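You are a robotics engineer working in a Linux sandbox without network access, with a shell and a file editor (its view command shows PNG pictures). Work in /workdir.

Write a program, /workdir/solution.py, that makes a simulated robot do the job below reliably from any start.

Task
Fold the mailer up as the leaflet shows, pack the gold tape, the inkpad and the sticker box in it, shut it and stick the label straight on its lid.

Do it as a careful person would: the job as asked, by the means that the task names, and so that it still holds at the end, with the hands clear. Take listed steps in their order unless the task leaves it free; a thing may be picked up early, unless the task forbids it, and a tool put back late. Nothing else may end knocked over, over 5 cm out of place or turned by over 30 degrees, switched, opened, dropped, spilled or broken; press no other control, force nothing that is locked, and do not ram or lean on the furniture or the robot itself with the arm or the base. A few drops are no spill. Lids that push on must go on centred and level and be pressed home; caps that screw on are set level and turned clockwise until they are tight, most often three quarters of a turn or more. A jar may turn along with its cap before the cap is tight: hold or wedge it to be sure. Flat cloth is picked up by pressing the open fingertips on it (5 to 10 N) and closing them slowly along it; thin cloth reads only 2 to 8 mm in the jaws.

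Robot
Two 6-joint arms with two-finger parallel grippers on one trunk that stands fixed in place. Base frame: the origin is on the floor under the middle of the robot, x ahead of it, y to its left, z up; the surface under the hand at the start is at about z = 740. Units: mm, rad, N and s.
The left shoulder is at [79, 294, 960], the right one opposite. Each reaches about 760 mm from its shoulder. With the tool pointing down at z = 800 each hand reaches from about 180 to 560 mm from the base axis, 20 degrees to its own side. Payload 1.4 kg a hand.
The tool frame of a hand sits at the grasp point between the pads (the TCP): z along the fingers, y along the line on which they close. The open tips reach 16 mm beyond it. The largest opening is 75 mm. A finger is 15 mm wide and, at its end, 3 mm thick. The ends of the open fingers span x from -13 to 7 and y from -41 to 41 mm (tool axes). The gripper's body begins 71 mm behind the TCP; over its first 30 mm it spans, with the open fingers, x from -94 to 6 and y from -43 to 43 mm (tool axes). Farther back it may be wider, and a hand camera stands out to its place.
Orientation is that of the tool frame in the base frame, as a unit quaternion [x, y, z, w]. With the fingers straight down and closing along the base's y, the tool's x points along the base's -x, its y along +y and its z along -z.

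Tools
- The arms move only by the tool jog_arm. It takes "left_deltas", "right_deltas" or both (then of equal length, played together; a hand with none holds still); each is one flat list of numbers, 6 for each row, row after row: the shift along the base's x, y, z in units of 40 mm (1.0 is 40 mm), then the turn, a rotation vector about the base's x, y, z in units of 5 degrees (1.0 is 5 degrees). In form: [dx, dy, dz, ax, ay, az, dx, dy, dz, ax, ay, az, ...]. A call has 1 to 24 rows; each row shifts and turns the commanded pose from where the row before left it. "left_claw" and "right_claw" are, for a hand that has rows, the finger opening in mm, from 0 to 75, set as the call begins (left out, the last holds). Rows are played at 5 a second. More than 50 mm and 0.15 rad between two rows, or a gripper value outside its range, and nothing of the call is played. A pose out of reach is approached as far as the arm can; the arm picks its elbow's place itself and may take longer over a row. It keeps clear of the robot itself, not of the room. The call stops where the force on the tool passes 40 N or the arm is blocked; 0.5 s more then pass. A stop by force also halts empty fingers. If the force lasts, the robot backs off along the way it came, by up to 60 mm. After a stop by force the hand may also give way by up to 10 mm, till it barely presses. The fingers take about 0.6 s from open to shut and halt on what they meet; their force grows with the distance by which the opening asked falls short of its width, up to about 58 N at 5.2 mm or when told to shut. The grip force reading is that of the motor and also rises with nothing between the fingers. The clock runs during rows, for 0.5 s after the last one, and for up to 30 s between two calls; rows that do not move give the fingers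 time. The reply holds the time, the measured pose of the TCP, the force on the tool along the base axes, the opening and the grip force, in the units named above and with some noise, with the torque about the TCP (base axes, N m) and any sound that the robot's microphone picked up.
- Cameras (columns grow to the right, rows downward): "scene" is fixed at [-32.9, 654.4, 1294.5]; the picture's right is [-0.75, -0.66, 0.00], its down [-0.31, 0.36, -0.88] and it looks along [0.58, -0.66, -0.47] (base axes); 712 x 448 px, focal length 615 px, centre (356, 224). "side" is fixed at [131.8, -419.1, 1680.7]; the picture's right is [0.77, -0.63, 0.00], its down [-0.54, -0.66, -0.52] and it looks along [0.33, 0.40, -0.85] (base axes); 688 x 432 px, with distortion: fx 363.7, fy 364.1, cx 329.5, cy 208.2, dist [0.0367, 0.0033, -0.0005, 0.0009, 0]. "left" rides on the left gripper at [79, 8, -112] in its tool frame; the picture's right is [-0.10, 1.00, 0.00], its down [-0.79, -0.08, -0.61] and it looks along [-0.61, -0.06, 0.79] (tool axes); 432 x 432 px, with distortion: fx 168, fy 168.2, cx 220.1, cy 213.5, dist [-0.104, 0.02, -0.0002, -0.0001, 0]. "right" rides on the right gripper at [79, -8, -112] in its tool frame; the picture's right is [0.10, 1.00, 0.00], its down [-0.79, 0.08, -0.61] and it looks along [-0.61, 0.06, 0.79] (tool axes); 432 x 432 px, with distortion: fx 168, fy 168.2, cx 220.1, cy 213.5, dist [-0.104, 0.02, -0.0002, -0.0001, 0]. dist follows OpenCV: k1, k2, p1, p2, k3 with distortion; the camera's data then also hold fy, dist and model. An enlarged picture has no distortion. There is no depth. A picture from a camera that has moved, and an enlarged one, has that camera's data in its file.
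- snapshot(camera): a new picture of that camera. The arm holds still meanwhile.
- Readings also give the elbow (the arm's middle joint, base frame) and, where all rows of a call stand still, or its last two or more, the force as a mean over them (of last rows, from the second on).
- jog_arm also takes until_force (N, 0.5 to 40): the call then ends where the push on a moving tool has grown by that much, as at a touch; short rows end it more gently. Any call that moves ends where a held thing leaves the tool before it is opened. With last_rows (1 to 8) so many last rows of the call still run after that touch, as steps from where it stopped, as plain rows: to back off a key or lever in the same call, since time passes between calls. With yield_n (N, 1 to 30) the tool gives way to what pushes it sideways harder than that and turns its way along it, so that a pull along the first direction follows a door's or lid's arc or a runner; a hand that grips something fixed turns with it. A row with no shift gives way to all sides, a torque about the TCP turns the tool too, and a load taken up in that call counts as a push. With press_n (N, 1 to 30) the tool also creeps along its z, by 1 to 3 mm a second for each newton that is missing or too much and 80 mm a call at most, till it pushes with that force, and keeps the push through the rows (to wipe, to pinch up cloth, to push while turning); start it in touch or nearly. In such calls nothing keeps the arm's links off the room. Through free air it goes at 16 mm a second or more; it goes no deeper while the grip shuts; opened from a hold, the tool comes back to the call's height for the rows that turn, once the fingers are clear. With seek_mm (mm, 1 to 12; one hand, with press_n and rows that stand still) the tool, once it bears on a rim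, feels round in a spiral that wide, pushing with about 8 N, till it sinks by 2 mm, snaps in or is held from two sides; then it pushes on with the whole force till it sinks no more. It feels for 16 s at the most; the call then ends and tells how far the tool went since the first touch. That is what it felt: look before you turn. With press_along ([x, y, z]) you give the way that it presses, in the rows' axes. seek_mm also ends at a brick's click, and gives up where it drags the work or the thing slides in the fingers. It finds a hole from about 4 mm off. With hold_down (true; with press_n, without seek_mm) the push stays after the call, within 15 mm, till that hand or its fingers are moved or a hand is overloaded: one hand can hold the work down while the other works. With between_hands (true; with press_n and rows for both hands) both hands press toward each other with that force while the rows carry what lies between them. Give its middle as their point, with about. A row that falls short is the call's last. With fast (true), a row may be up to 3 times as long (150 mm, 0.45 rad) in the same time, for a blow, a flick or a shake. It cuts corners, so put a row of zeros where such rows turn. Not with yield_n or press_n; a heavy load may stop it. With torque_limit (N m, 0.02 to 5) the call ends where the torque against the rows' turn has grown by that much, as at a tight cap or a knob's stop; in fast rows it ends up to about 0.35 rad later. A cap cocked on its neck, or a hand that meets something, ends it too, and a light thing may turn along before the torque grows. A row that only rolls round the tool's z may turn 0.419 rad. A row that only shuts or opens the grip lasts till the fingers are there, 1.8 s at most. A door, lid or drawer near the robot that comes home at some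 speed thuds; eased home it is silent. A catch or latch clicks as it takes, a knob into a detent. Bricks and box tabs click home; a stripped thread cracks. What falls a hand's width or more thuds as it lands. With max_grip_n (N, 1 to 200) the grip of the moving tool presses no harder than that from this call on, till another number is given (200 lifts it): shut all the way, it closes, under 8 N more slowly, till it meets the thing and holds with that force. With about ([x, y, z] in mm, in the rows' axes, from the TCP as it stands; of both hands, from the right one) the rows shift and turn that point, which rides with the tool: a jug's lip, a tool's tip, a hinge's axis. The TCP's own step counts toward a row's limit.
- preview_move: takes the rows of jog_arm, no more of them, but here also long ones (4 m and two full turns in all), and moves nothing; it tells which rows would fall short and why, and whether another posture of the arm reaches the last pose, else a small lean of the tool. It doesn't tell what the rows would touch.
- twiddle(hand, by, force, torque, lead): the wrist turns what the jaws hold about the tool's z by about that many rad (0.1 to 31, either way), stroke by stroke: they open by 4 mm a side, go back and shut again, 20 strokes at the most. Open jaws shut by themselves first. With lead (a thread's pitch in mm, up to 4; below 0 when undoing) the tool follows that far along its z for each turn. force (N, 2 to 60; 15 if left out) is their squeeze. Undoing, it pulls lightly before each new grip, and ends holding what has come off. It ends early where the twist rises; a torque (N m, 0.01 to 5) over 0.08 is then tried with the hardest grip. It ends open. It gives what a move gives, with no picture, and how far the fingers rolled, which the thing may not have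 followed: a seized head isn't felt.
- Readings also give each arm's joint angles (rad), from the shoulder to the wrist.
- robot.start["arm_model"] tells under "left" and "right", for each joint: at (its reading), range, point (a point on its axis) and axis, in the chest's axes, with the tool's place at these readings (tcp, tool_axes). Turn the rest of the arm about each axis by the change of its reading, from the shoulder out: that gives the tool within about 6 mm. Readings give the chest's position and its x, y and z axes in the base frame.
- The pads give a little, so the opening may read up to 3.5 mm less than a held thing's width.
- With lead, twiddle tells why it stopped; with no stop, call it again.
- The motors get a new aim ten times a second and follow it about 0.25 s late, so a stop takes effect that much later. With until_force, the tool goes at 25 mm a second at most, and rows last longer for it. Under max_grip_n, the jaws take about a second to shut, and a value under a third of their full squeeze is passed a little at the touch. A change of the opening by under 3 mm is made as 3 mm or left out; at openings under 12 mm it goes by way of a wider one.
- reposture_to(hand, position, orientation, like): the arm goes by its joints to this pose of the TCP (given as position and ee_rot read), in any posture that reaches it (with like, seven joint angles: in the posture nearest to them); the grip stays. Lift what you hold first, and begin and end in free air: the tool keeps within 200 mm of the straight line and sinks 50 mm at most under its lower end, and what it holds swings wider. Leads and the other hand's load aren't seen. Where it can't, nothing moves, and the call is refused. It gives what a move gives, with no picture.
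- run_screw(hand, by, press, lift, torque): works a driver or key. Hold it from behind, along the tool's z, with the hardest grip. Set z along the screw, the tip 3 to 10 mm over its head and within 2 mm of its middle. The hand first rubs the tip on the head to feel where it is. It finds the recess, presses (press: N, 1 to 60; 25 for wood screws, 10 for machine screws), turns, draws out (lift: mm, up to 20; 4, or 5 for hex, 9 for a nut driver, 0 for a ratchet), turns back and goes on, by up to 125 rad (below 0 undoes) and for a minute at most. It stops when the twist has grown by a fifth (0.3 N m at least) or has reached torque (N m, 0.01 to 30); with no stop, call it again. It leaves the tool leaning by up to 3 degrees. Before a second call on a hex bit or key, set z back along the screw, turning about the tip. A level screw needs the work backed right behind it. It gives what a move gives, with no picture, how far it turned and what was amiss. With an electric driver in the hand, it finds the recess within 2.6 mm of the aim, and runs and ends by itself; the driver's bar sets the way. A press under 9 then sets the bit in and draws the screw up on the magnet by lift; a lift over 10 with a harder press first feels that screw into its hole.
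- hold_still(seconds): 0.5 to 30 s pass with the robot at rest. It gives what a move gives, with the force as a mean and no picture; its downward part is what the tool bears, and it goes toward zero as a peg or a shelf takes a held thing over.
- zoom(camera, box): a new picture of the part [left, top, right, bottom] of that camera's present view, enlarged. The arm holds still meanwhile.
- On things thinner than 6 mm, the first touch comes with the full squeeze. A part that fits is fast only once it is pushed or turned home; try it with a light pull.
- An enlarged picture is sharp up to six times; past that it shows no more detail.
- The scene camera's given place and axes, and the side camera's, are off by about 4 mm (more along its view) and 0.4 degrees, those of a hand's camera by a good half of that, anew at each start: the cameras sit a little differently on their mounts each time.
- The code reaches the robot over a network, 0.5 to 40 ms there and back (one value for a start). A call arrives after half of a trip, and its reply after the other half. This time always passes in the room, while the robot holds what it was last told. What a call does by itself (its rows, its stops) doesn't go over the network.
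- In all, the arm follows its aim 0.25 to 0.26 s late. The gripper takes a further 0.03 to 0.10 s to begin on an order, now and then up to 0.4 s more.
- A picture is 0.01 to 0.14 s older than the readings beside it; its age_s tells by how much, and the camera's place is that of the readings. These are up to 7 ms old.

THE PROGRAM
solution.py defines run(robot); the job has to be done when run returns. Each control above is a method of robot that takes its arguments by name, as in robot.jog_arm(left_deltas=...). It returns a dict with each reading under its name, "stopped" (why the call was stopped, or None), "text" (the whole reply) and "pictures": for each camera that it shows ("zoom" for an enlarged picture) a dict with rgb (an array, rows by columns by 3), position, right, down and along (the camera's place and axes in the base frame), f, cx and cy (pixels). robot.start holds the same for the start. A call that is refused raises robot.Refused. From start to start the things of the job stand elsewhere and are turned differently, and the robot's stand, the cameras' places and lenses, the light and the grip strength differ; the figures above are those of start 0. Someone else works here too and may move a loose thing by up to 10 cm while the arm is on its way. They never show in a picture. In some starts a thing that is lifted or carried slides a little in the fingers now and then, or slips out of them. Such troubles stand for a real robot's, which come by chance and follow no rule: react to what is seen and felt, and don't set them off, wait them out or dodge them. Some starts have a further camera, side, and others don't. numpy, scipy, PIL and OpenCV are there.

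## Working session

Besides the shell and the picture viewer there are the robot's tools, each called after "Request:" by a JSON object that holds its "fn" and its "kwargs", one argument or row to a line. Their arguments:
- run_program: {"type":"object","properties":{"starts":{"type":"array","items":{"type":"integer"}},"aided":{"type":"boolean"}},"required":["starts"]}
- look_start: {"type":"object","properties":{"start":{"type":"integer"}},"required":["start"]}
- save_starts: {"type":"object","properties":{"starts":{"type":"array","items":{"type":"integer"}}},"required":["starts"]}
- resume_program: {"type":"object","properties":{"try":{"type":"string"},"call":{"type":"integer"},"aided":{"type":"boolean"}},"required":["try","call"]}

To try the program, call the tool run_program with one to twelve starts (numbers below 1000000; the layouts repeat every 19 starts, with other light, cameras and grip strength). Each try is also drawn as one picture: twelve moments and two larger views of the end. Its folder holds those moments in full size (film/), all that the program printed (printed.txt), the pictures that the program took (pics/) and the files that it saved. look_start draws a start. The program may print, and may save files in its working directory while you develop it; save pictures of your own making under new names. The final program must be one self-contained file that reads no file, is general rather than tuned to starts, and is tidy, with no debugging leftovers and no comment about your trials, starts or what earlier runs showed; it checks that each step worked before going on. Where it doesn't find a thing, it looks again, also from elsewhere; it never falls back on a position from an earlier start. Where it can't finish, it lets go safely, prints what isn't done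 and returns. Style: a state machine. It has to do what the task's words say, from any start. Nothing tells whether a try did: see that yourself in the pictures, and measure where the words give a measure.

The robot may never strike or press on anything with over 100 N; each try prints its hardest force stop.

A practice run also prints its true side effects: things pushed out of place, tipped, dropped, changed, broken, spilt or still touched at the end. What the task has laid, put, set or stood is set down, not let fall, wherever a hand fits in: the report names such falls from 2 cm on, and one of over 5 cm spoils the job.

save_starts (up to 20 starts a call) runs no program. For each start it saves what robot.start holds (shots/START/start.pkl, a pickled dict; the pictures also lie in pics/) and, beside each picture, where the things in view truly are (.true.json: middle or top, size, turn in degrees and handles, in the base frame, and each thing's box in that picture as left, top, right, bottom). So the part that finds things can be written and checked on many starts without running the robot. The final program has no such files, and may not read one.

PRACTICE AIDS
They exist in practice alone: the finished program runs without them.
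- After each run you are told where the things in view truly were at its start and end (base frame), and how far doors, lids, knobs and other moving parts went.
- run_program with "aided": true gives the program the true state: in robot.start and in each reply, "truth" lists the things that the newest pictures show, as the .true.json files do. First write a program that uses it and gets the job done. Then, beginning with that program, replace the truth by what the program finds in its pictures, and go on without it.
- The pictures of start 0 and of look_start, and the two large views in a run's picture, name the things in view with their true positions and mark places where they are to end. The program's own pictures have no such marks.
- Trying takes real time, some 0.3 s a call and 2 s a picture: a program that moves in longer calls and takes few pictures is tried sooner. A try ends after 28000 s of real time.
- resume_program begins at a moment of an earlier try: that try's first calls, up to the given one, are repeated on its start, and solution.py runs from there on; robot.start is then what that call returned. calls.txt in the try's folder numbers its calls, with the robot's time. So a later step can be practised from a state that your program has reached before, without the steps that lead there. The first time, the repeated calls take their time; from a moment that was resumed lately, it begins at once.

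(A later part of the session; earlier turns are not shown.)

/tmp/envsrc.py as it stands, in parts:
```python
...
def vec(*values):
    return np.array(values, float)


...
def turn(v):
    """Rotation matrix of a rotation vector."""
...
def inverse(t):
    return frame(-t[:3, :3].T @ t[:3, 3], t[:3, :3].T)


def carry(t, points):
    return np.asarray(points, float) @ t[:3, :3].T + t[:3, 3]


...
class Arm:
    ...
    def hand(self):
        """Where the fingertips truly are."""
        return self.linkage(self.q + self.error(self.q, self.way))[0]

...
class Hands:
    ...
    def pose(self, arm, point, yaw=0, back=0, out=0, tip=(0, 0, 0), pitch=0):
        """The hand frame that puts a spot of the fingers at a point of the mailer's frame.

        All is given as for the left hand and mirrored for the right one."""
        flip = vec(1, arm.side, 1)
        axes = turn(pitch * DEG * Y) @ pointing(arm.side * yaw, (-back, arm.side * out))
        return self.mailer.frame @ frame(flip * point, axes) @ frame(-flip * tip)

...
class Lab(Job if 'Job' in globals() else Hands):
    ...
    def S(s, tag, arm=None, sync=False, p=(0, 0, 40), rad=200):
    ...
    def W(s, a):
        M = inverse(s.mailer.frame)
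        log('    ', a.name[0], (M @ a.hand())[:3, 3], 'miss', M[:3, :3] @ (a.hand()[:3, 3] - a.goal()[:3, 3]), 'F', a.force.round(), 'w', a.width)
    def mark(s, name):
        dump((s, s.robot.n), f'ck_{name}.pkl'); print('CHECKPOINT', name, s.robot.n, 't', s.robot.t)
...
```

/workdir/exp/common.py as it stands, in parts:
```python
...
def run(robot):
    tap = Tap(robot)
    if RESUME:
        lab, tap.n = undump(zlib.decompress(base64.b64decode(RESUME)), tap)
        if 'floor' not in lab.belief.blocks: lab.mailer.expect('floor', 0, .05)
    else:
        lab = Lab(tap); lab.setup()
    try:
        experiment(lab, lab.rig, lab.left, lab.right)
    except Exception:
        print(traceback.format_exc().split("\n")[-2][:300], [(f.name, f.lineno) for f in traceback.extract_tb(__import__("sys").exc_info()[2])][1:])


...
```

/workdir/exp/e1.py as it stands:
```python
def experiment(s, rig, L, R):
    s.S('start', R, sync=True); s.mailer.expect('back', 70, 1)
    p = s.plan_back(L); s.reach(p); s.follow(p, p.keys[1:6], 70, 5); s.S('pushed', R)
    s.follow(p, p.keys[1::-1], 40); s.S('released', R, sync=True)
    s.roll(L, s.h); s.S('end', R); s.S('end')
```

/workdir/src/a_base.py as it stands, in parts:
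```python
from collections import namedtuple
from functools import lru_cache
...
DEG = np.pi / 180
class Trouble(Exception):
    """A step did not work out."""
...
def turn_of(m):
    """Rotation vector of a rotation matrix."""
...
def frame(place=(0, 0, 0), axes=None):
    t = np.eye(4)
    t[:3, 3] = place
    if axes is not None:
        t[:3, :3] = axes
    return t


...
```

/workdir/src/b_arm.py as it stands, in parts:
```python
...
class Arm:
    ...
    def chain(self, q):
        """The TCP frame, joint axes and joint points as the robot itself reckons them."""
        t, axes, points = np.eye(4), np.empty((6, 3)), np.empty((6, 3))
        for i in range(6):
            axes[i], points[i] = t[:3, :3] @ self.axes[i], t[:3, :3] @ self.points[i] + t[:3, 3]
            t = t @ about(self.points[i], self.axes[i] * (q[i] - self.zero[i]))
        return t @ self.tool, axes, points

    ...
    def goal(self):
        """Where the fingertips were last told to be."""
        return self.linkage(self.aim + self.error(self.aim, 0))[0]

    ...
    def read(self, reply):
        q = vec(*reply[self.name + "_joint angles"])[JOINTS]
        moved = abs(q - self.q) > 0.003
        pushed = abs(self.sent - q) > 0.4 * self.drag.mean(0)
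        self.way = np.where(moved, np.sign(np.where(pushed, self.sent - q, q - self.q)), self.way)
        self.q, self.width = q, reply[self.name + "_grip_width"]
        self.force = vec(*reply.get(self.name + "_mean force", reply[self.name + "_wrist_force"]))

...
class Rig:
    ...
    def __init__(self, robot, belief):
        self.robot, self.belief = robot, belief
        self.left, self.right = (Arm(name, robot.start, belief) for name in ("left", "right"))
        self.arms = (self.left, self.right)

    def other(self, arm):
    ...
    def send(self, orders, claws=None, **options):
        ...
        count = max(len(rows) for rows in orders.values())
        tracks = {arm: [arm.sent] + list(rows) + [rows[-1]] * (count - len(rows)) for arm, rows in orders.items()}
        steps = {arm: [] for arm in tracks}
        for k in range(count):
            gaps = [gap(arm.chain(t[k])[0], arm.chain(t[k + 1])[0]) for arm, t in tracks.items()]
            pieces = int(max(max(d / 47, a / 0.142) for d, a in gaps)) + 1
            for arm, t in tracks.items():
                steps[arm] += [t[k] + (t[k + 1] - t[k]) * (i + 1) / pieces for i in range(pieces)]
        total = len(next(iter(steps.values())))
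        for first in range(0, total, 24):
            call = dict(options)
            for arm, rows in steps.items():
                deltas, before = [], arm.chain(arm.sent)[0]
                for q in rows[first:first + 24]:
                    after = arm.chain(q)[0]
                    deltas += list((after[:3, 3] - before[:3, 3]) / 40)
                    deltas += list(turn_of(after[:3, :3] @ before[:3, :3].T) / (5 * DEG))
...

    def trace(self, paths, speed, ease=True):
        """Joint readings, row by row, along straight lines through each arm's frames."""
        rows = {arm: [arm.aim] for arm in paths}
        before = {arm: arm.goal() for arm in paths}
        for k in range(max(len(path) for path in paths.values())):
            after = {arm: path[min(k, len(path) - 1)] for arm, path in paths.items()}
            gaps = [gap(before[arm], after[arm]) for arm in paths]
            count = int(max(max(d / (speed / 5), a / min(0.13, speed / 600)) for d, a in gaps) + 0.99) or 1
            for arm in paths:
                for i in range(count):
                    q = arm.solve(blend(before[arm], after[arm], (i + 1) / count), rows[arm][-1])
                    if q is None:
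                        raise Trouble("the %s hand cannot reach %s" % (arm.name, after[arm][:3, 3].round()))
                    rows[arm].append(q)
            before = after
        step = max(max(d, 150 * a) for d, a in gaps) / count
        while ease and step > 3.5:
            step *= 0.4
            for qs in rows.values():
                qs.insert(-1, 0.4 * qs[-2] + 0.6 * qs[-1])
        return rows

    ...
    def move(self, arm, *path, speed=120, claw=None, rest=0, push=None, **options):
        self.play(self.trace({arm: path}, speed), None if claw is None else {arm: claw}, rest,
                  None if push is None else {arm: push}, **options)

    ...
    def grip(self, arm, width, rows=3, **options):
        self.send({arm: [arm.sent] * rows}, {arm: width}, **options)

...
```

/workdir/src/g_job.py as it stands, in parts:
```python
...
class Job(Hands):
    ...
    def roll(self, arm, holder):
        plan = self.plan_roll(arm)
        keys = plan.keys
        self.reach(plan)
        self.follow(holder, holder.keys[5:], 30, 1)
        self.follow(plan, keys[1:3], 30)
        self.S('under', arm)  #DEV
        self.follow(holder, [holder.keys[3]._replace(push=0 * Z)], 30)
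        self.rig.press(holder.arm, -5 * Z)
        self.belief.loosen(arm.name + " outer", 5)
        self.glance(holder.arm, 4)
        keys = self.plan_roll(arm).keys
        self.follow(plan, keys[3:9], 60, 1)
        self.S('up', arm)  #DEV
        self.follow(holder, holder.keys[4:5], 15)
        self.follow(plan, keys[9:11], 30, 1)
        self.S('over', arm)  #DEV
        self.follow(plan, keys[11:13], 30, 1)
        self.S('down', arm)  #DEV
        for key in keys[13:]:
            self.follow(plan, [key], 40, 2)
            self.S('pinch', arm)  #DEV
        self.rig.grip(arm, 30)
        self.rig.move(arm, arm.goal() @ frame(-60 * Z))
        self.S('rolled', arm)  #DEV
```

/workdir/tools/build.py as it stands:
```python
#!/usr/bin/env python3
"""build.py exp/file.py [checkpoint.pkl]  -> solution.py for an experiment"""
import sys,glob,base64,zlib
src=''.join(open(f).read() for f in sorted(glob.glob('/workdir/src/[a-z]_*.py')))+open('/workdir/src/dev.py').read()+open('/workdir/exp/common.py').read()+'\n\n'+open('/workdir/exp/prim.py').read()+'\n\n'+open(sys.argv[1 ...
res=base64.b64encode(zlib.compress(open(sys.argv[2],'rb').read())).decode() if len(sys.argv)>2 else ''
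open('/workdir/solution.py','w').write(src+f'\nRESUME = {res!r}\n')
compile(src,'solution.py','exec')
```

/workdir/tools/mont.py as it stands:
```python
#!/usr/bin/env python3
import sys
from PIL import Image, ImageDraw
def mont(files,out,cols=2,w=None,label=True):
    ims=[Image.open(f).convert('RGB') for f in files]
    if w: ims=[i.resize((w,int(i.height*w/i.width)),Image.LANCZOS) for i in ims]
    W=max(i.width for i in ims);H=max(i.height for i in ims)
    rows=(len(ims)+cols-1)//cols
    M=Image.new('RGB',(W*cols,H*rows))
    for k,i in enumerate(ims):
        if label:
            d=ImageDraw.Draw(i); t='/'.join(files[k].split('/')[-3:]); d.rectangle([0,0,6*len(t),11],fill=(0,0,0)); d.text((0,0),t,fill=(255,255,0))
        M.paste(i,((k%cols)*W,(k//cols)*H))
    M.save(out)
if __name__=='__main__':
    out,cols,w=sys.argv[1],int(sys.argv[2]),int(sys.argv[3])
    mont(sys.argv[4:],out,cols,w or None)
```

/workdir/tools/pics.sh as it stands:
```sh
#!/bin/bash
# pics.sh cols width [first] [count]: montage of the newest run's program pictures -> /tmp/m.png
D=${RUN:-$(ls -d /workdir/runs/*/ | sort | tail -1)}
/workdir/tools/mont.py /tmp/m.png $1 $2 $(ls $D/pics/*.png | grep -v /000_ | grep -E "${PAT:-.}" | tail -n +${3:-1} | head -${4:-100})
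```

```bash
cd /workdir && cat runs/047*/printed.txt | cut -c1-220; ls runs/047*/pics; tools/pics.sh 3 520
```

```text
#115 start front=84 LFE=74 LBE=87 [406,26,753,2,0]
plan l [25,172] room 3 joints 10
     l [11.9,100.2,120.3] miss [2,0.2,-0.3] F [3,-1,0] w 75.0
#118 pushed front=84 LFE=74 LBE=87 [406,26,753,2,0]
     l [75.5,145.9,126.4] miss [1.3,0.9,-2.7] F [4,-1,0] w 75.0
#120 released front=84 back=81 LBE=87 [406,26,753,2,0]
plan l [-12,22] room 8 work 14
     r [-47.1,-54.9,55.2] miss [4.4,2.9,2.5] F [-0,-0,-1] w 2.6
     l [-11.4,191.9,2.7] miss [0.6,3.9,-1.3] F [2,4,-1] w 0.0
#124 under front=74 LFE=74 [410,25,765,2,13]
     r [-55.3,-59.1,31.6] miss [-0.3,-1.3,-1.2] F [2,-0,2] w 2.6
#127 saw right (57, 133) front=84 LFE=74 LO=4 LT=2 err [2.8,-0.3,-0.7]
plan l [-12,22] room 8 work 14
     l [-12.4,75.9,87] miss [-0.4,-3.3,2] F [-2,2,0] w 0.0
#129 up front=84 LFE=89 LBE=89 LO=90 LT=20 LI=6 [408,16,753,0,0]
     r [-52.5,-58.2,29.2] miss [-1.3,-5.2,-3.8] F [-3,-2,6] w 2.6
     l [-12.8,72.7,62.1] miss [-0.8,-8.3,2.1] F [-2,1,2] w 48.4
#132 over front=92 LFE=89 LBE=93 LO=88 LT=68 LI=17 [408,16,753,0,0]
     l [-13.6,69.1,41] miss [-1.6,-5.9,3] F [-1,1,1] w 48.4
#134 down front=92 LFE=89 LBE=93 LO=88 LT=71 LI=45 [408,16,753,0,0]
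     l [-10.7,74.2,30.3] miss [1.3,-3.8,6.3] F [-1,1,7] w 26.8
#136 pinch front=92 LFE=90 LBE=94 LO=90 LT=65 LI=82 [408,16,753,0,0]
   ! 137 stopped in row 3 (left hand): the held thing left the tool; the commanded pose is now the measured one
<run_path>.Trouble: a move was stopped: stopped in row 3 (left hand): the held thing left the tool; the commanded pose is now the measured one [('experiment', 1506), ('roll', 1362), ('follow', 1044), ('glide', 404), ('pl
146_left.json
146_left.png
147_right.json
147_right.png
150_right.json
150_right.png
153_right.json
153_right.png
157_left.json
157_left.png
160_right.json
160_right.png
163_left.json
163_left.png
166_left.json
166_left.png
168_left.json
168_left.png
170_left.json
170_left.png
```

View /tmp/m.png

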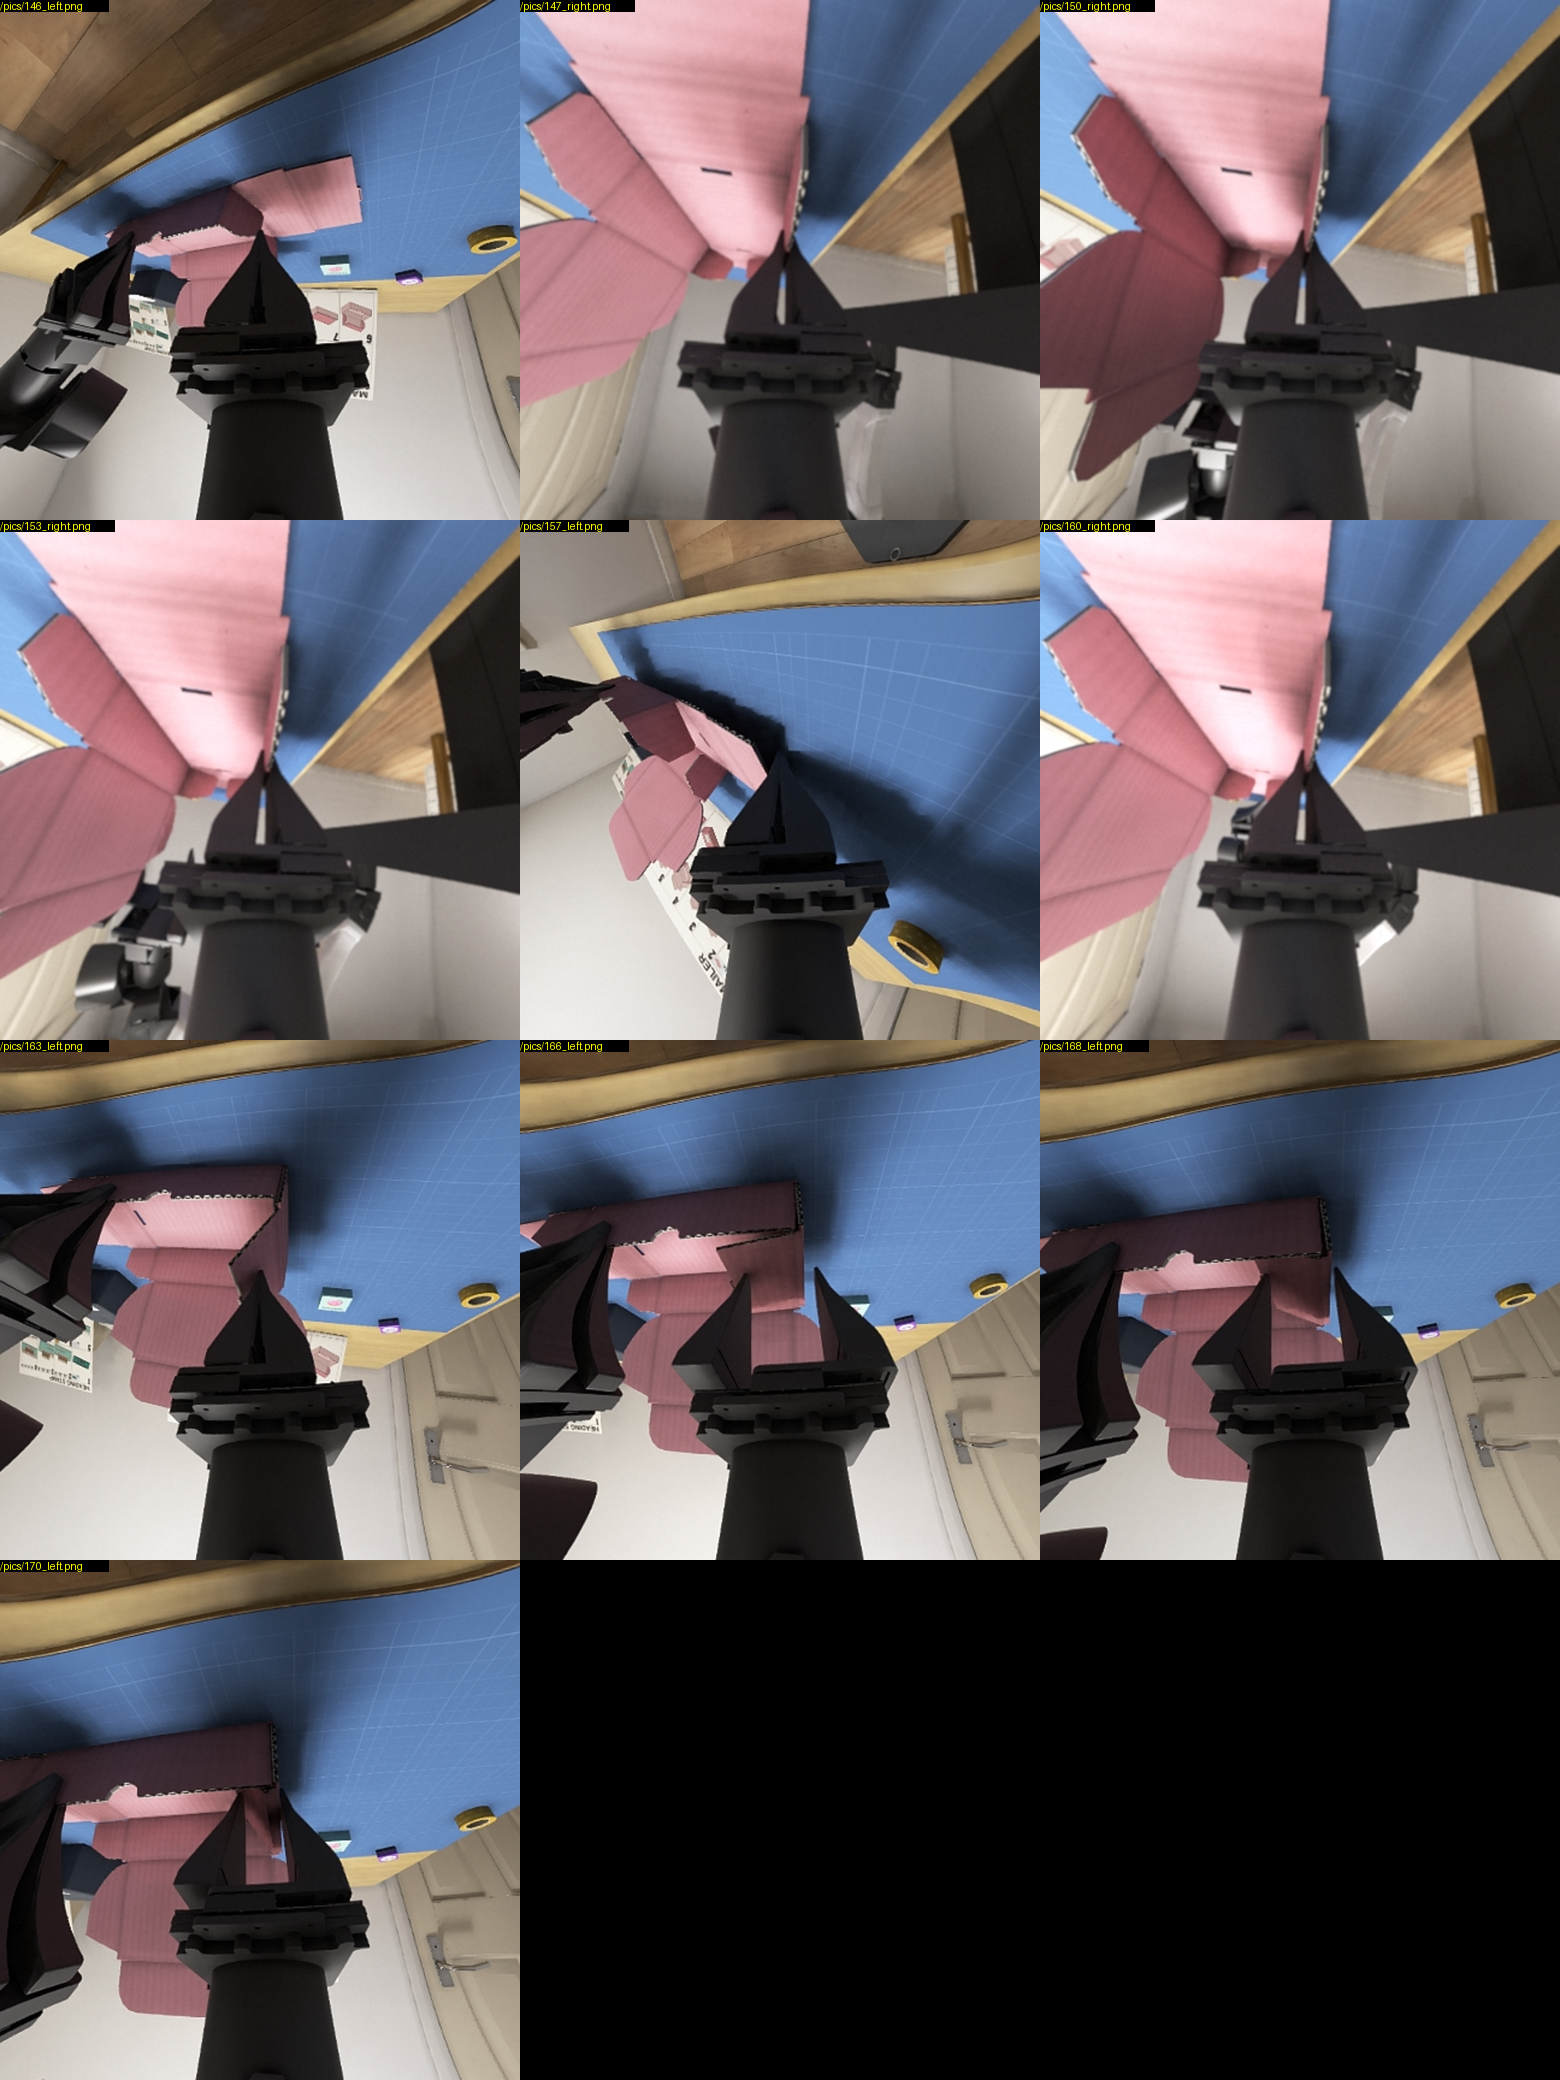

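```bash
cd /workdir && python3 - <<'E'
import re
p='src/b_arm.py';s=open(p).read()
a=s.index('        total = len(next(iter(steps.values())))');b=s.index('    def trace(')
s=s[:a]+'''        while len(next(iter(steps.values()))):
            call = dict(options)
            for arm, rows in steps.items():
                deltas, before = [], arm.chain(arm.sent)[0]
                for q in rows[:24]:
                    after = arm.chain(q)[0]
                    deltas += list((after[:3, 3] - before[:3, 3]) / 40)
                    deltas += list(turn_of(after[:3, :3] @ before[:3, :3].T) / (5 * DEG))
                    before, arm.sent = after, q
                call[arm.name + "_deltas"] = [float(d) for d in deltas]
                if claws.get(arm, arm.claw) != arm.claw:
                    call[arm.name + "_claw"] = arm.claw = float(claws[arm])
            reply, played = self.hear(self.robot.jog_arm(**call)), 24
            if "left the tool" in (reply["stopped"] or ""):      # card that gives way in the jaws reads like that, too
                row = re.search(r"row (\\d+)", reply["stopped"])
                played = max(int(row.group(1)) - 1, 1) if row else 24
                for arm, rows in steps.items():
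                    arm.sent = arm.q.copy()
                    rows += rows[-1:] * max(0, played + 2 - len(rows))
            elif reply["stopped"] or "out of reach" in reply["text"]:
                for arm in steps:
                    arm.sent, arm.aim, arm.push, arm.lean = arm.q.copy(), arm.q.copy(), np.zeros(3), np.zeros(6)
                    arm.adrift = not reply["stopped"]
                raise Trouble("a move was stopped: %s" % (reply["stopped"] or "out of reach"))
            steps = {arm: rows[played:] for arm, rows in steps.items()}

    def hear(self, reply):
        for arm in self.arms:
            arm.read(reply)
        self.clicks += "click" in reply["text"]
        return reply

'''+s[b:]
s=s.replace("        self.arms = (self.left, self.right)\n","        self.arms, self.clicks = (self.left, self.right), 0\n")
open(p,'w').write(s)
p='src/a_base.py';s=open(p).read()
s=s.replace("from collections import namedtuple","import re\nfrom collections import namedtuple",1);open(p,'w').write(s)
p='src/g_job.py';s=open(p).read()
s=s.replace('''        self.rig.grip(arm, 30)
        self.rig.move(arm, arm.goal() @ frame(-60 * Z))
        self.S('rolled', arm)  #DEV''','''        self.mark('pinched')  #DEV
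        self.rig.grip(arm, 30)
        self.rig.move(arm, arm.goal() @ frame(-60 * Z))
        self.S('rolled', arm)  #DEV''')
open(p,'w').write(s)
E
tools/build.py exp/e1.py runs/046_start3/ck_ears.pkl && tools/dry.py 3
```

```text
plan l [25,172] room 3 joints 10
plan l [-12,22] room 8 work 14
plan l [-12,22] room 8 work 14
dry done 34 s; cpu 1
```

Request:
{"fn": "resume_program", "kwargs": {
  "try": "046_start3",
  "call": 114,
  "aided": true
}}

```text
start 3: the program ran to its end; ended at 216 s after 2 calls; force stops 0; side effects: swap box front is still touched; picture: runs/048_start3/film.png
truly, at the start (base frame, mm): mailer middle [411.0, 23.0, 753.0], turned -89.0 degrees; gold tape middle [512.0, 368.0, 760.0], turned -58.0 degrees; mailer inside top [415.0, 23.0, 755.0], turned -89.0 degrees; inkpad middle [635.0, 299.0, 760.0], turned -61.0 degrees; sticker box middle [556.0, 181.0, 760.0], turned 89.0 degrees; label middle [520.0, -266.0, 827.0], turned -89.0 degrees; mailer right front ear middle [337.0, -88.0, 753.0], turned to -0.0 degrees (shut 90.0, open 0.0); mailer front wall middle [334.0, 21.0, 753.0], turned to 0.0 degrees (shut 90.0, open 0.0); mailer right outer wall middle [413.0, -94.0, 753.0], turned to 0.0 degrees (shut 90.0, open 0.0); mailer right wall top middle [413.0, -123.0, 753.0], turned to -0.0 degrees (shut 90.0, open 0.0); mailer right inner wall middle [414.0, -151.0, 753.0], turned to -0.0 degrees (shut 90.0, open 0.0); mailer left front ear middle [334.0, 131.0, 753.0], turned to -0.0 degrees (shut 90.0, open 0.0); mailer right back ear middle [488.0, -86.0, 753.0], turned to 0.0 degrees (shut 90.0, open 0.0); mailer back wall middle [488.0, 24.0, 753.0], turned to -0.0 degrees (shut 90.0, open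 0.0); blue project board middle [484.0, 24.0, 746.0], turned -89.0 degrees; mailer left outer wall middle [409.0, 139.0, 753.0], turned to 0.0 degrees (shut 90.0, open 0.0)
truly, at the end (base frame, mm): mailer middle [406.0, 26.0, 753.0], turned -88.0 degrees; gold tape middle [512.0, 368.0, 760.0], turned -58.0 degrees; mailer inside top [410.0, 26.0, 755.0], turned -88.0 degrees; inkpad middle [635.0, 299.0, 760.0], turned -61.0 degrees; sticker box middle [556.0, 181.0, 760.0], turned 89.0 degrees; label middle [520.0, -266.0, 827.0], turned -89.0 degrees; mailer right front ear middle [356.0, -86.0, 777.0], turned to -1.1 degrees (shut 90.0, open 0.0); mailer front wall middle [352.0, 24.0, 779.0], turned to 84.3 degrees (shut 90.0, open 0.0); mailer left lid wing middle [489.0, 127.0, 849.0], turned to 0.9 degrees (shut 90.0, open 0.0); mailer right outer wall middle [411.0, -90.0, 754.0], turned to 0.2 degrees (shut 90.0, open 0.0); mailer right wall top middle [412.0, -119.0, 754.0], turned to 0.0 degrees (shut 90.0, open 0.0); mailer right back ear middle [471.0, -81.0, 776.0], turned to -1.1 degrees (shut 90.0, open 0.0); mailer right inner wall middle [413.0, -147.0, 754.0], turned to -0.0 degrees (shut 90.0, open 0.0); mailer left back ear middle [442.0, 116.0, 784.0], turned to 87.1 degrees (shut 90.0, open 0.0); mailer back wall middle [467.0, 28.0, 777.0], turned to 69.2 degrees (shut 90.0, open 0.0); mailer right lid wing middle [497.0, -68.0, 849.0], turned to 0.1 degrees (shut 90.0, open 0.0)
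truly, parts that move: mailer right front ear turns from 90 (shut) to 0 (open) degrees: -0 at the start, -1.1 to -0 on the way, -1.1 at the end; mailer front wall turns from 90 (shut) to 0 (open) degrees: 0 at the start, 0 to 84.3 on the way, 84.3 at the end; mailer right outer wall turns from 90 (shut) to 0 (open) degrees: 0 at the start, 0 to 0.2 on the way, 0.2 at the end; mailer right wall top turns from 90 (shut) to 0 (open) degrees: -0 at the start, -0 to -0 on the way, 0 at the end; mailer right inner wall turns from 90 (shut) to 0 (open) degrees: -0 at the start, -0 to -0 on the way, -0 at the end; mailer left front ear turns from 90 (shut) to 0 (open) degrees: -0 at the start, -0 to 73.7 on the way, 73.7 at the end; mailer right back ear turns from 90 (shut) to 0 (open) degrees: 0 at the start, -1.1 to 0 on the way, -1.1 at the end; mailer back wall turns from 90 (shut) to 0 (open) degrees: -0 at the start, -0 to 69.2 on the way, 69.2 at the end
#115 start front=84 LFE=74 LBE=87 [406,26,753,2,0]
plan l [25,172] room 3 joints 10
AttributeError: 'Rig' object has no attribute 'clicks' [('experiment', 1516), ('reach', 1059), ('travel', 1001), ('play', 400), ('send', 345), ('hear', 362)]
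```

```bash
cd /workdir && sed -i "s/        if 'floor' not in lab.belief.blocks: lab.mailer.expect('floor', 0, .05)/        for o, d in ((lab.rig, dict(clicks=0)),):\n            for k, v in d.items(): o.__dict__.setdefault(k, v)\n        if 'floor' not in lab.belief.blocks: lab.mailer.expect('floor', 0, .05)/" exp/common.py && tools/build.py exp/e1.py runs/046_start3/ck_ears.pkl && tools/dry.py 3 | tail -1
```

```text
dry done 34 s; cpu 2
```

Request:
{"fn": "resume_program", "kwargs": {
  "try": "046_start3",
  "call": 114,
  "aided": true
}}

```text
start 3: the program ran to its end; ended at 252 s after 33 calls; force stops 0; side effects: swap box front is still touched; swap box left inner is still touched; picture: runs/049_start3/film.png
truly, at the start (base frame, mm): mailer middle [411.0, 23.0, 753.0], turned -89.0 degrees; gold tape middle [512.0, 368.0, 760.0], turned -58.0 degrees; mailer inside top [415.0, 23.0, 755.0], turned -89.0 degrees; inkpad middle [635.0, 299.0, 760.0], turned -61.0 degrees; sticker box middle [556.0, 181.0, 760.0], turned 89.0 degrees; label middle [520.0, -266.0, 827.0], turned -89.0 degrees; mailer right front ear middle [337.0, -88.0, 753.0], turned to -0.0 degrees (shut 90.0, open 0.0); mailer front wall middle [334.0, 21.0, 753.0], turned to 0.0 degrees (shut 90.0, open 0.0); mailer right outer wall middle [413.0, -94.0, 753.0], turned to 0.0 degrees (shut 90.0, open 0.0); mailer right wall top middle [413.0, -123.0, 753.0], turned to -0.0 degrees (shut 90.0, open 0.0); mailer right inner wall middle [414.0, -151.0, 753.0], turned to -0.0 degrees (shut 90.0, open 0.0); mailer left front ear middle [334.0, 131.0, 753.0], turned to -0.0 degrees (shut 90.0, open 0.0); mailer right back ear middle [488.0, -86.0, 753.0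], turned to 0.0 degrees (shut 90.0, open 0.0); mailer back wall middle [488.0, 24.0, 753.0], turned to -0.0 degrees (shut 90.0, open 0.0); blue project board middle [484.0, 24.0, 746.0], turned -89.0 degrees; mailer left outer wall middle [409.0, 139.0, 753.0], turned to 0.0 degrees (shut 90.0, open 0.0)
truly, at the end (base frame, mm): mailer middle [409.0, 20.0, 754.0], turned -90.0 degrees; gold tape middle [512.0, 368.0, 760.0], turned -58.0 degrees; mailer inside top [413.0, 20.0, 756.0], turned -90.0 degrees; inkpad middle [635.0, 299.0, 760.0], turned -61.0 degrees; sticker box middle [556.0, 181.0, 760.0], turned 89.0 degrees; label middle [520.0, -266.0, 827.0], turned -89.0 degrees; mailer left inner wall middle [409.0, 111.0, 812.0], turned to 68.8 degrees (shut 90.0, open 0.0); mailer right front ear middle [359.0, -90.0, 778.0], turned to -1.1 degrees (shut 90.0, open 0.0); mailer left wall top middle [409.0, 136.0, 803.0], turned to 37.3 degrees (shut 90.0, open 0.0); mailer left front ear middle [381.0, 108.0, 778.0], turned to 88.2 degrees (shut 90.0, open 0.0); mailer front wall middle [359.0, 19.0, 779.0], turned to 92.0 degrees (shut 90.0, open 0.0); mailer left outer wall middle [409.0, 124.0, 777.0], turned to 59.4 degrees (shut 90.0, open 0.0); mailer right outer wall middle [410.0, -97.0, 754.0], turned to 0.6 degrees (shut 90.0, open 0.0); mailer left back ear middle [443.0, 108.0, 783.0], turned to 87.2 degrees (shut 90.0, open 0.0); mailer right wall top middle [410.0, -125.0, 754.0], turned to 0.0 degrees (shut 90.0, open 0.0); mailer left lid wing middle [479.0, 117.0, 855.0], turned to 0.9 degrees (shut 90.0, open 0.0)
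truly, parts that move: mailer right front ear turns from 90 (shut) to 0 (open) degrees: -0 at the start, -1.1 to -0 on the way, -1.1 at the end; mailer front wall turns from 90 (shut) to 0 (open) degrees: 0 at the start, 0 to 92 on the way, 92 at the end; mailer right outer wall turns from 90 (shut) to 0 (open) degrees: 0 at the start, 0 to 0.6 on the way, 0.6 at the end; mailer right wall top turns from 90 (shut) to 0 (open) degrees: -0 at the start, -0 to -0 on the way, 0 at the end; mailer right inner wall turns from 90 (shut) to 0 (open) degrees: -0 at the start, -0 to -0 on the way, -0 at the end; mailer left front ear turns from 90 (shut) to 0 (open) degrees: -0 at the start, -0 to 90 on the way, 88.2 at the end; mailer right back ear turns from 90 (shut) to 0 (open) degrees: 0 at the start, -1.1 to 0 on the way, -1.1 at the end; mailer back wall turns from 90 (shut) to 0 (open) degrees: -0 at the start, -0 to 80.1 on the way, 80.1 at the end
#115 start front=84 LFE=74 LBE=87 [406,26,753,2,0]
plan l [25,172] room 3 joints 10
     l [12,100.6,119.7] miss [2.2,0.6,-0.9] F [3,-0,0] w 75.0
#118 pushed front=84 LFE=74 LBE=87 [406,26,753,2,0]
     l [74.5,147,125.6] miss [0.3,2,-3.5] F [3,-0,0] w 75.0
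#120 released front=84 back=80 LBE=87 [406,26,753,2,0]
plan l [-12,22] room 8 work 14
     r [-46.9,-55.4,54.8] miss [4.6,2.4,2.2] F [-1,1,-1] w 2.6
     l [-13.3,192.2,2.5] miss [-1.3,4.2,-1.5] F [1,4,-1] w 0.0
#124 under front=73 LFE=74 [410,26,766,2,13]
     r [-54.9,-59.6,32] miss [0.1,-1.8,-0.9] F [-0,-1,1] w 2.6
#127 saw right (58, 140) front=84 LFE=74 LO=6 LT=3(0) LI=2 err [2.1,-0.5,-0.7]
plan l [-12,22] room 8 work 14
     l [-12.2,77.3,86.9] miss [-0.2,-1.9,1.8] F [-3,3,1] w 0.0
#129 up front=84 LFE=90 LBE=90 LO=90 LT=14 LI=7 [410,19,753,0,0]
     r [-51.6,-61.6,30.5] miss [0.9,-4.8,-2.5] F [-2,-2,8] w 2.6
     l [-13.1,72.9,62] miss [-1,-8.1,2] F [-2,1,1] w 48.4
#132 over front=92 LFE=90 LBE=94 LO=90 LT=60 LI=24 [410,19,753,0,0]
     l [-12.9,67.5,39.8] miss [-0.8,-7.5,1.8] F [-2,2,3] w 48.4
#134 down front=92 LFE=89 LBE=94 LO=89 LT=70 LI=46 [410,19,753,0,0]
   ! 135 stopped in row 4 (left hand): the held thing left the tool; the commanded pose is now the measured one
     l [-11.4,72.3,28.5] miss [0.6,-5.7,4.5] F [-0,2,7] w 26.4
#137 pinch front=92 LFE=90 LBE=94 LO=90 LT=65 LI=83 [410,19,753,0,0]
   ! 138 stopped in row 3 (left hand): the held thing left the tool; the commanded pose is now the measured one
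     l [-9,80.1,24.1] miss [3,-4.9,9.1] F [-2,2,8] w 13.6
#140 pinch front=92 LFE=90 LBE=89 LO=90 LT=59 LI=112 [411,18,753,0,0]
     l [-8.8,82.8,24.2] miss [3.3,-4.8,9.2] F [-0,-2,6] w 8.4
#142 pinch front=92 LFE=90 LBE=90 LO=90 LT=59 LI=120 [411,18,753,0,0]
CHECKPOINT pinched 142 t 248.7
#145 rolled front=92 LFE=88 LBE=87 LO=59 LT=37 LI=69 [409,20,754,0,0]
#146 end front=92 LFE=88 LBE=87 LO=59 LT=37 LI=69 [409,20,754,0,0]
#147 end front=92 LFE=88 LBE=87 LO=59 LT=37 LI=69 [409,20,754,0,0]
```

```bash
cd /workdir && cat > exp/e1.py <<'E'
def experiment(s, rig, L, R):
    s.S('start', L, sync=True)
    def P(y, z, out, x=-10): return s.pose(L, vec(x, y, z), 0, 0, out) @ frame(axes=turn(-22 * DEG * Y))
    for y, z, out, w, push in ((87.6, 22, 0, 16, 0), (87.6, 14, 0, 16, 6), (88.5, 12, -5, 16, 8), (90, 12, -10, 16, 8), (91, 12, -14, 16, 10), (91, 12, -14, 12, 10)):
        rig.move(L, P(y, z, out), speed=25, claw=w, rest=2, push=-push * Z); s.W(L); s.S('k', L)
    s.S('side', R)
    rig.move(L, P(88, 20, 0), claw=30, push=0 * Z)
    rig.move(L, L.goal() @ frame(-60 * Z)); s.S('end', L)
E
tools/build.py exp/e1.py runs/049_start3/ck_pinched.pkl && tools/dry.py 3
```

```text
    near other left [35. 10.] row 4 of 6
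    near other left [20. -5.] row 2 of 5
    near other left [20. -5.] row 0 of 3
dry done 12 s; cpu 0
```

Request:
{"fn": "resume_program", "kwargs": {
  "try": "049_start3",
  "call": 142,
  "aided": true
}}

```text
start 3: the program ran to its end; ended at 261 s after 17 calls; force stops 0; side effects: swap box front is still touched; picture: runs/050_start3/film.png
truly, at the start (base frame, mm): mailer middle [411.0, 23.0, 753.0], turned -89.0 degrees; gold tape middle [512.0, 368.0, 760.0], turned -58.0 degrees; mailer inside top [415.0, 23.0, 755.0], turned -89.0 degrees; inkpad middle [635.0, 299.0, 760.0], turned -61.0 degrees; sticker box middle [556.0, 181.0, 760.0], turned 89.0 degrees; label middle [520.0, -266.0, 827.0], turned -89.0 degrees; mailer right front ear middle [337.0, -88.0, 753.0], turned to -0.0 degrees (shut 90.0, open 0.0); mailer front wall middle [334.0, 21.0, 753.0], turned to 0.0 degrees (shut 90.0, open 0.0); mailer right outer wall middle [413.0, -94.0, 753.0], turned to 0.0 degrees (shut 90.0, open 0.0); mailer right wall top middle [413.0, -123.0, 753.0], turned to -0.0 degrees (shut 90.0, open 0.0); mailer right inner wall middle [414.0, -151.0, 753.0], turned to -0.0 degrees (shut 90.0, open 0.0); mailer left front ear middle [334.0, 131.0, 753.0], turned to -0.0 degrees (shut 90.0, open 0.0); mailer right back ear middle [488.0, -86.0, 753.0], turned to 0.0 degrees (shut 90.0, open 0.0); mailer back wall middle [488.0, 24.0, 753.0], turned to -0.0 degrees (shut 90.0, open 0.0); blue project board middle [484.0, 24.0, 746.0], turned -89.0 degrees; mailer left outer wall middle [409.0, 139.0, 753.0], turned to 0.0 degrees (shut 90.0, open 0.0)
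truly, at the end (base frame, mm): mailer middle [411.0, 21.0, 755.0], turned -90.0 degrees; gold tape middle [512.0, 368.0, 760.0], turned -58.0 degrees; mailer inside top [415.0, 21.0, 757.0], turned -90.0 degrees; inkpad middle [635.0, 299.0, 760.0], turned -61.0 degrees; sticker box middle [556.0, 181.0, 760.0], turned 89.0 degrees; label middle [520.0, -266.0, 827.0], turned -89.0 degrees; mailer right front ear middle [360.0, -89.0, 778.0], turned to -1.1 degrees (shut 90.0, open 0.0); mailer left inner wall middle [411.0, 120.0, 813.0], turned to 70.8 degrees (shut 90.0, open 0.0); mailer left front ear middle [382.0, 109.0, 780.0], turned to 87.6 degrees (shut 90.0, open 0.0); mailer left wall top middle [411.0, 143.0, 801.0], turned to 34.9 degrees (shut 90.0, open 0.0); mailer front wall middle [360.0, 20.0, 780.0], turned to 91.6 degrees (shut 90.0, open 0.0); mailer left outer wall middle [411.0, 127.0, 777.0], turned to 51.9 degrees (shut 90.0, open 0.0); mailer right outer wall middle [412.0, -96.0, 754.0], turned to 1.0 degrees (shut 90.0, open 0.0); mailer left back ear middle [445.0, 109.0, 784.0], turned to 87.2 degrees (shut 90.0, open 0.0); mailer right wall top middle [412.0, -124.0, 754.0], turned to 0.0 degrees (shut 90.0, open 0.0); mailer left lid wing middle [480.0, 117.0, 857.0], turned to 0.9 degrees (shut 90.0, open 0.0)
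truly, parts that move: mailer right front ear turns from 90 (shut) to 0 (open) degrees: -0 at the start, -1.1 to -0 on the way, -1.1 at the end; mailer front wall turns from 90 (shut) to 0 (open) degrees: 0 at the start, 0 to 91.9 on the way, 91.6 at the end; mailer right outer wall turns from 90 (shut) to 0 (open) degrees: 0 at the start, 0 to 1 on the way, 1 at the end; mailer right wall top turns from 90 (shut) to 0 (open) degrees: -0 at the start, -0 to -0 on the way, 0 at the end; mailer right inner wall turns from 90 (shut) to 0 (open) degrees: -0 at the start, -0 to -0 on the way, -0 at the end; mailer left front ear turns from 90 (shut) to 0 (open) degrees: -0 at the start, -0 to 91.1 on the way, 87.6 at the end; mailer right back ear turns from 90 (shut) to 0 (open) degrees: 0 at the start, -1.1 to 0 on the way, -1.1 at the end; mailer back wall turns from 90 (shut) to 0 (open) degrees: -0 at the start, -0 to 80.1 on the way, 80.1 at the end
#143 start front=92 LFE=90 LBE=90 LO=90 LT=59 LI=120 [411,18,753,0,0]
     l [-9.9,84.5,25] miss [0.1,-3.1,3] F [-3,2,1] w 15.6
#145 k front=92 LFE=90 LBE=89 LO=90 LT=54 LI=114 [411,18,753,0,0]
     l [-18.4,85.9,5.1] miss [-8.4,-1.7,-8.9] F [1,-1,3] w 15.6
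#147 k front=92 LFE=90 LBE=90 LO=90 LT=56 LI=117 [411,19,753,0,0]
     l [-19.8,86.8,4.5] miss [-9.8,-1.7,-7.5] F [-2,2,6] w 15.8
#149 k front=92 LFE=90 LBE=90 LO=90 LT=56 LI=117 [411,19,753,0,0]
     l [-19.5,87.1,5.5] miss [-9.5,-2.9,-6.5] F [-1,4,7] w 17.0
#151 k front=92 LFE=91 LBE=90 LO=90 LT=56 LI=118 [410,19,753,0,0]
     l [-19,89.7,6.3] miss [-9,-1.3,-5.7] F [-1,4,10] w 17.2
#153 k front=92 LFE=90 LBE=90 LO=90 LT=58 LI=120 [410,19,753,0,0]
     l [-18.9,90.2,6.4] miss [-8.8,-0.8,-5.6] F [-1,6,10] w 15.6
#155 k front=92 LFE=90 LBE=90 LO=91 LT=58 LI=121 [411,18,753,0,0]
#156 side front=92 LFE=90 LBE=90 LO=91 LT=58 LI=121 [411,18,753,0,0]
#159 end front=92 LFE=88 LBE=87 LO=52 LT=35 LI=71 [411,21,755,0,1]
```

```bash
cd /workdir && ls runs/050_start3/pics/*.png | tr '\n' ' ' && python3 - <<'E'
import cv2,glob,numpy as np
f=sorted(glob.glob('/workdir/runs/050_start3/pics/*.png'))
r=[x for x in f if 'right' in x][-1]; l=[x for x in f if 'left' in x]
ims=[cv2.imread(l[-8])[130:250,150:290],cv2.imread(l[-3])[130:250,150:290],cv2.imread(r)[150:270,110:250]]
cv2.imwrite('/tmp/m.png',np.hstack([cv2.resize(np.uint8(255*(i/255.)**.6),None,fx=3,fy=3,interpolation=cv2.INTER_CUBIC) for i in ims]))
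E
```

```text
runs/050_start3/pics/178_left.png runs/050_start3/pics/179_left.png runs/050_start3/pics/182_left.png runs/050_start3/pics/184_left.png runs/050_start3/pics/186_left.png runs/050_start3/pics/188_left.png runs/050_start3/pics/190_left.png runs/050_start3/pics/192_left.png runs/050_start3/pics/193_right.png runs/050_start3/pics/196_left.png 
```

View /tmp/m.png

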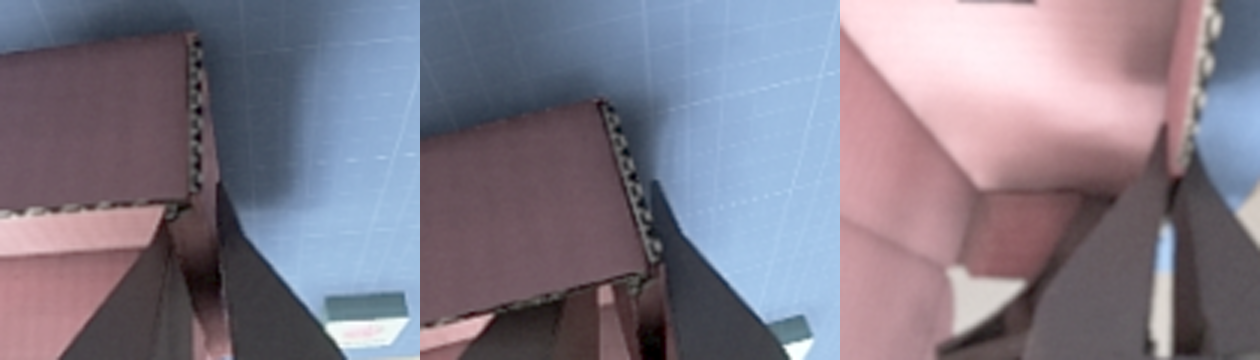

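```bash
cd /workdir && cat > exp/e1.py <<'E'
def experiment(s, rig, L, R):
    s.S('start', L, sync=True); s.S('side'); s.S('scene', 'scene')
    def P(y, z, out, x=-10): return s.pose(L, vec(x, y, z), 0, 0, out) @ frame(axes=turn(-22 * DEG * Y))
    rig.move(L, P(87.6, 16, 0), speed=25, claw=18, rest=2, push=0 * Z); s.W(L); s.S('k', L)
    y = -carry(inverse(s.mailer.frame), R.hand()[:3, 3])[1]
    rig.grip(R, 25, 5); s.S('Rfree', L); s.S('Rfree', R)
    rig.move(R, R.hand() @ frame(-60 * Z), push=0 * Z); s.S('Rup', R); s.S('side')
    rig.grip(L, 13, 5); s.S('13', L)
    rig.grip(L, 5, 8); s.S('5', L); s.S('side'); s.W(L)
    s.S('R', R)
    rig.grip(L, 30, 5)
    rig.move(L, L.goal() @ frame(-60 * Z)); s.S('end', L)
E
tools/build.py exp/e1.py runs/049_start3/ck_pinched.pkl && tools/dry.py 3
```

```text
dry done 11 s; cpu 0
```

Request:
{"fn": "resume_program", "kwargs": {
  "try": "049_start3",
  "call": 142,
  "aided": true
}}

```text
start 3: the program ran to its end; ended at 262 s after 20 calls; force stops 0; side effects: swap box left side is still touched; swap box left inner is still touched; swap box front is still touched; picture: runs/051_start3/film.png
truly, at the start (base frame, mm): mailer middle [411.0, 23.0, 753.0], turned -89.0 degrees; gold tape middle [512.0, 368.0, 760.0], turned -58.0 degrees; mailer inside top [415.0, 23.0, 755.0], turned -89.0 degrees; inkpad middle [635.0, 299.0, 760.0], turned -61.0 degrees; sticker box middle [556.0, 181.0, 760.0], turned 89.0 degrees; label middle [520.0, -266.0, 827.0], turned -89.0 degrees; mailer right front ear middle [337.0, -88.0, 753.0], turned to -0.0 degrees (shut 90.0, open 0.0); mailer front wall middle [334.0, 21.0, 753.0], turned to 0.0 degrees (shut 90.0, open 0.0); mailer right outer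 wall middle [413.0, -94.0, 753.0], turned to 0.0 degrees (shut 90.0, open 0.0); mailer right wall top middle [413.0, -123.0, 753.0], turned to -0.0 degrees (shut 90.0, open 0.0); mailer right inner wall middle [414.0, -151.0, 753.0], turned to -0.0 degrees (shut 90.0, open 0.0); mailer left front ear middle [334.0, 131.0, 753.0], turned to -0.0 degrees (shut 90.0, open 0.0); mailer right back ear middle [488.0, -86.0, 753.0], turned to 0.0 degrees (shut 90.0, open 0.0); mailer back wall middle [488.0, 24.0, 753.0], turned to -0.0 degrees (shut 90.0, open 0.0); blue project board middle [484.0, 24.0, 746.0], turned -89.0 degrees; mailer left outer wall middle [409.0, 139.0, 753.0], turned to 0.0 degrees (shut 90.0, open 0.0)
truly, at the end (base frame, mm): mailer middle [383.0, 28.0, 790.0], turned -87.0 degrees; gold tape middle [512.0, 368.0, 760.0], turned -58.0 degrees; mailer inside top [388.0, 28.0, 790.0], turned -87.0 degrees; inkpad middle [635.0, 299.0, 760.0], turned -61.0 degrees; sticker box middle [556.0, 181.0, 760.0], turned 89.0 degrees; label middle [520.0, -266.0, 827.0], turned -89.0 degrees; mailer left front ear middle [363.0, 110.0, 838.0], turned to 89.1 degrees (shut 90.0, open 0.0); mailer left inner wall middle [396.0, 100.0, 828.0], turned to 101.4 degrees (shut 90.0, open 0.0); mailer left outer wall middle [391.0, 117.0, 822.0], turned to 88.1 degrees (shut 90.0, open 0.0); mailer left wall top middle [404.0, 113.0, 847.0], turned to 50.1 degrees (shut 90.0, open 0.0); mailer right front ear middle [350.0, -88.0, 825.0], turned to -1.1 degrees (shut 90.0, open 0.0); mailer left back ear middle [422.0, 116.0, 808.0], turned to 89.0 degrees (shut 90.0, open 0.0); mailer front wall middle [346.0, 21.0, 837.0], turned to 82.2 degrees (shut 90.0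, open 0.0); mailer right outer wall middle [389.0, -88.0, 779.0], turned to 1.8 degrees (shut 90.0, open 0.0); mailer right wall top middle [391.0, -117.0, 777.0], turned to 0.5 degrees (shut 90.0, open 0.0); mailer back wall middle [445.0, 31.0, 787.0], turned to 79.9 degrees (shut 90.0, open 0.0)
truly, parts that move: mailer right front ear turns from 90 (shut) to 0 (open) degrees: -0 at the start, -1.1 to -0 on the way, -1.1 at the end; mailer front wall turns from 90 (shut) to 0 (open) degrees: 0 at the start, 0 to 91.8 on the way, 82.2 at the end; mailer right outer wall turns from 90 (shut) to 0 (open) degrees: 0 at the start, 0 to 1.8 on the way, 1.8 at the end; mailer right wall top turns from 90 (shut) to 0 (open) degrees: -0 at the start, -0 to 0.5 on the way, 0.5 at the end; mailer right inner wall turns from 90 (shut) to 0 (open) degrees: -0 at the start, -0 to -0 on the way, -0 at the end; mailer left front ear turns from 90 (shut) to 0 (open) degrees: -0 at the start, -0 to 89.9 on the way, 89.1 at the end; mailer right back ear turns from 90 (shut) to 0 (open) degrees: 0 at the start, 0 to 0 on the way, 0 at the end; mailer back wall turns from 90 (shut) to 0 (open) degrees: -0 at the start, -0 to 79.9 on the way, 79.9 at the end
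#143 start front=92 LFE=90 LBE=90 LO=90 LT=59 LI=120 [411,18,753,0,0]
#144 side front=92 LFE=90 LBE=90 LO=90 LT=59 LI=120 [411,18,753,0,0]
#145 scene front=92 LFE=90 LBE=90 LO=90 LT=59 LI=120 [411,18,753,0,0]
     l [-9.6,84.3,18.5] miss [0.4,-3.3,2.5] F [-2,2,2] w 17.2
#147 k front=92 LFE=90 LBE=89 LO=90 LT=56 LI=112 [411,18,753,0,0]
#149 Rfree front=84 LFE=89 LBE=89 LO=90 LT=56 LI=112 [411,18,753,0,0]
#150 Rfree front=84 LFE=89 LBE=89 LO=90 LT=56 LI=112 [411,18,753,0,0]
#152 Rup front=84 back=80 LFE=89 LBE=89 LO=90 LT=56 LI=112 [411,18,753,0,0]
#153 side front=83 back=80 LFE=89 LBE=89 LO=90 LT=56 LI=112 [411,18,753,0,0]
#155 13 front=83 back=80 LFE=90 LBE=90 LO=90 LT=55 LI=118 [409,16,753,-1,0]
#157 5 front=83 back=80 LFE=90 LBE=90 LO=90 LT=58 LI=121 [409,14,755,-1,1]
#158 side front=83 back=80 LFE=90 LBE=90 LO=90 LT=58 LI=121 [409,14,755,-1,1]
     l [-9.5,83.3,18.6] miss [0.6,-4.3,2.6] F [-2,1,2] w 8.4
#159 R front=83 back=80 LFE=90 LBE=90 LO=90 LT=58 LI=121 [409,14,755,-1,1]
#162 end front=82 back=80 LFE=89 LBE=89 LO=88 LT=50 LI=101 [383,28,790,3,28]
```

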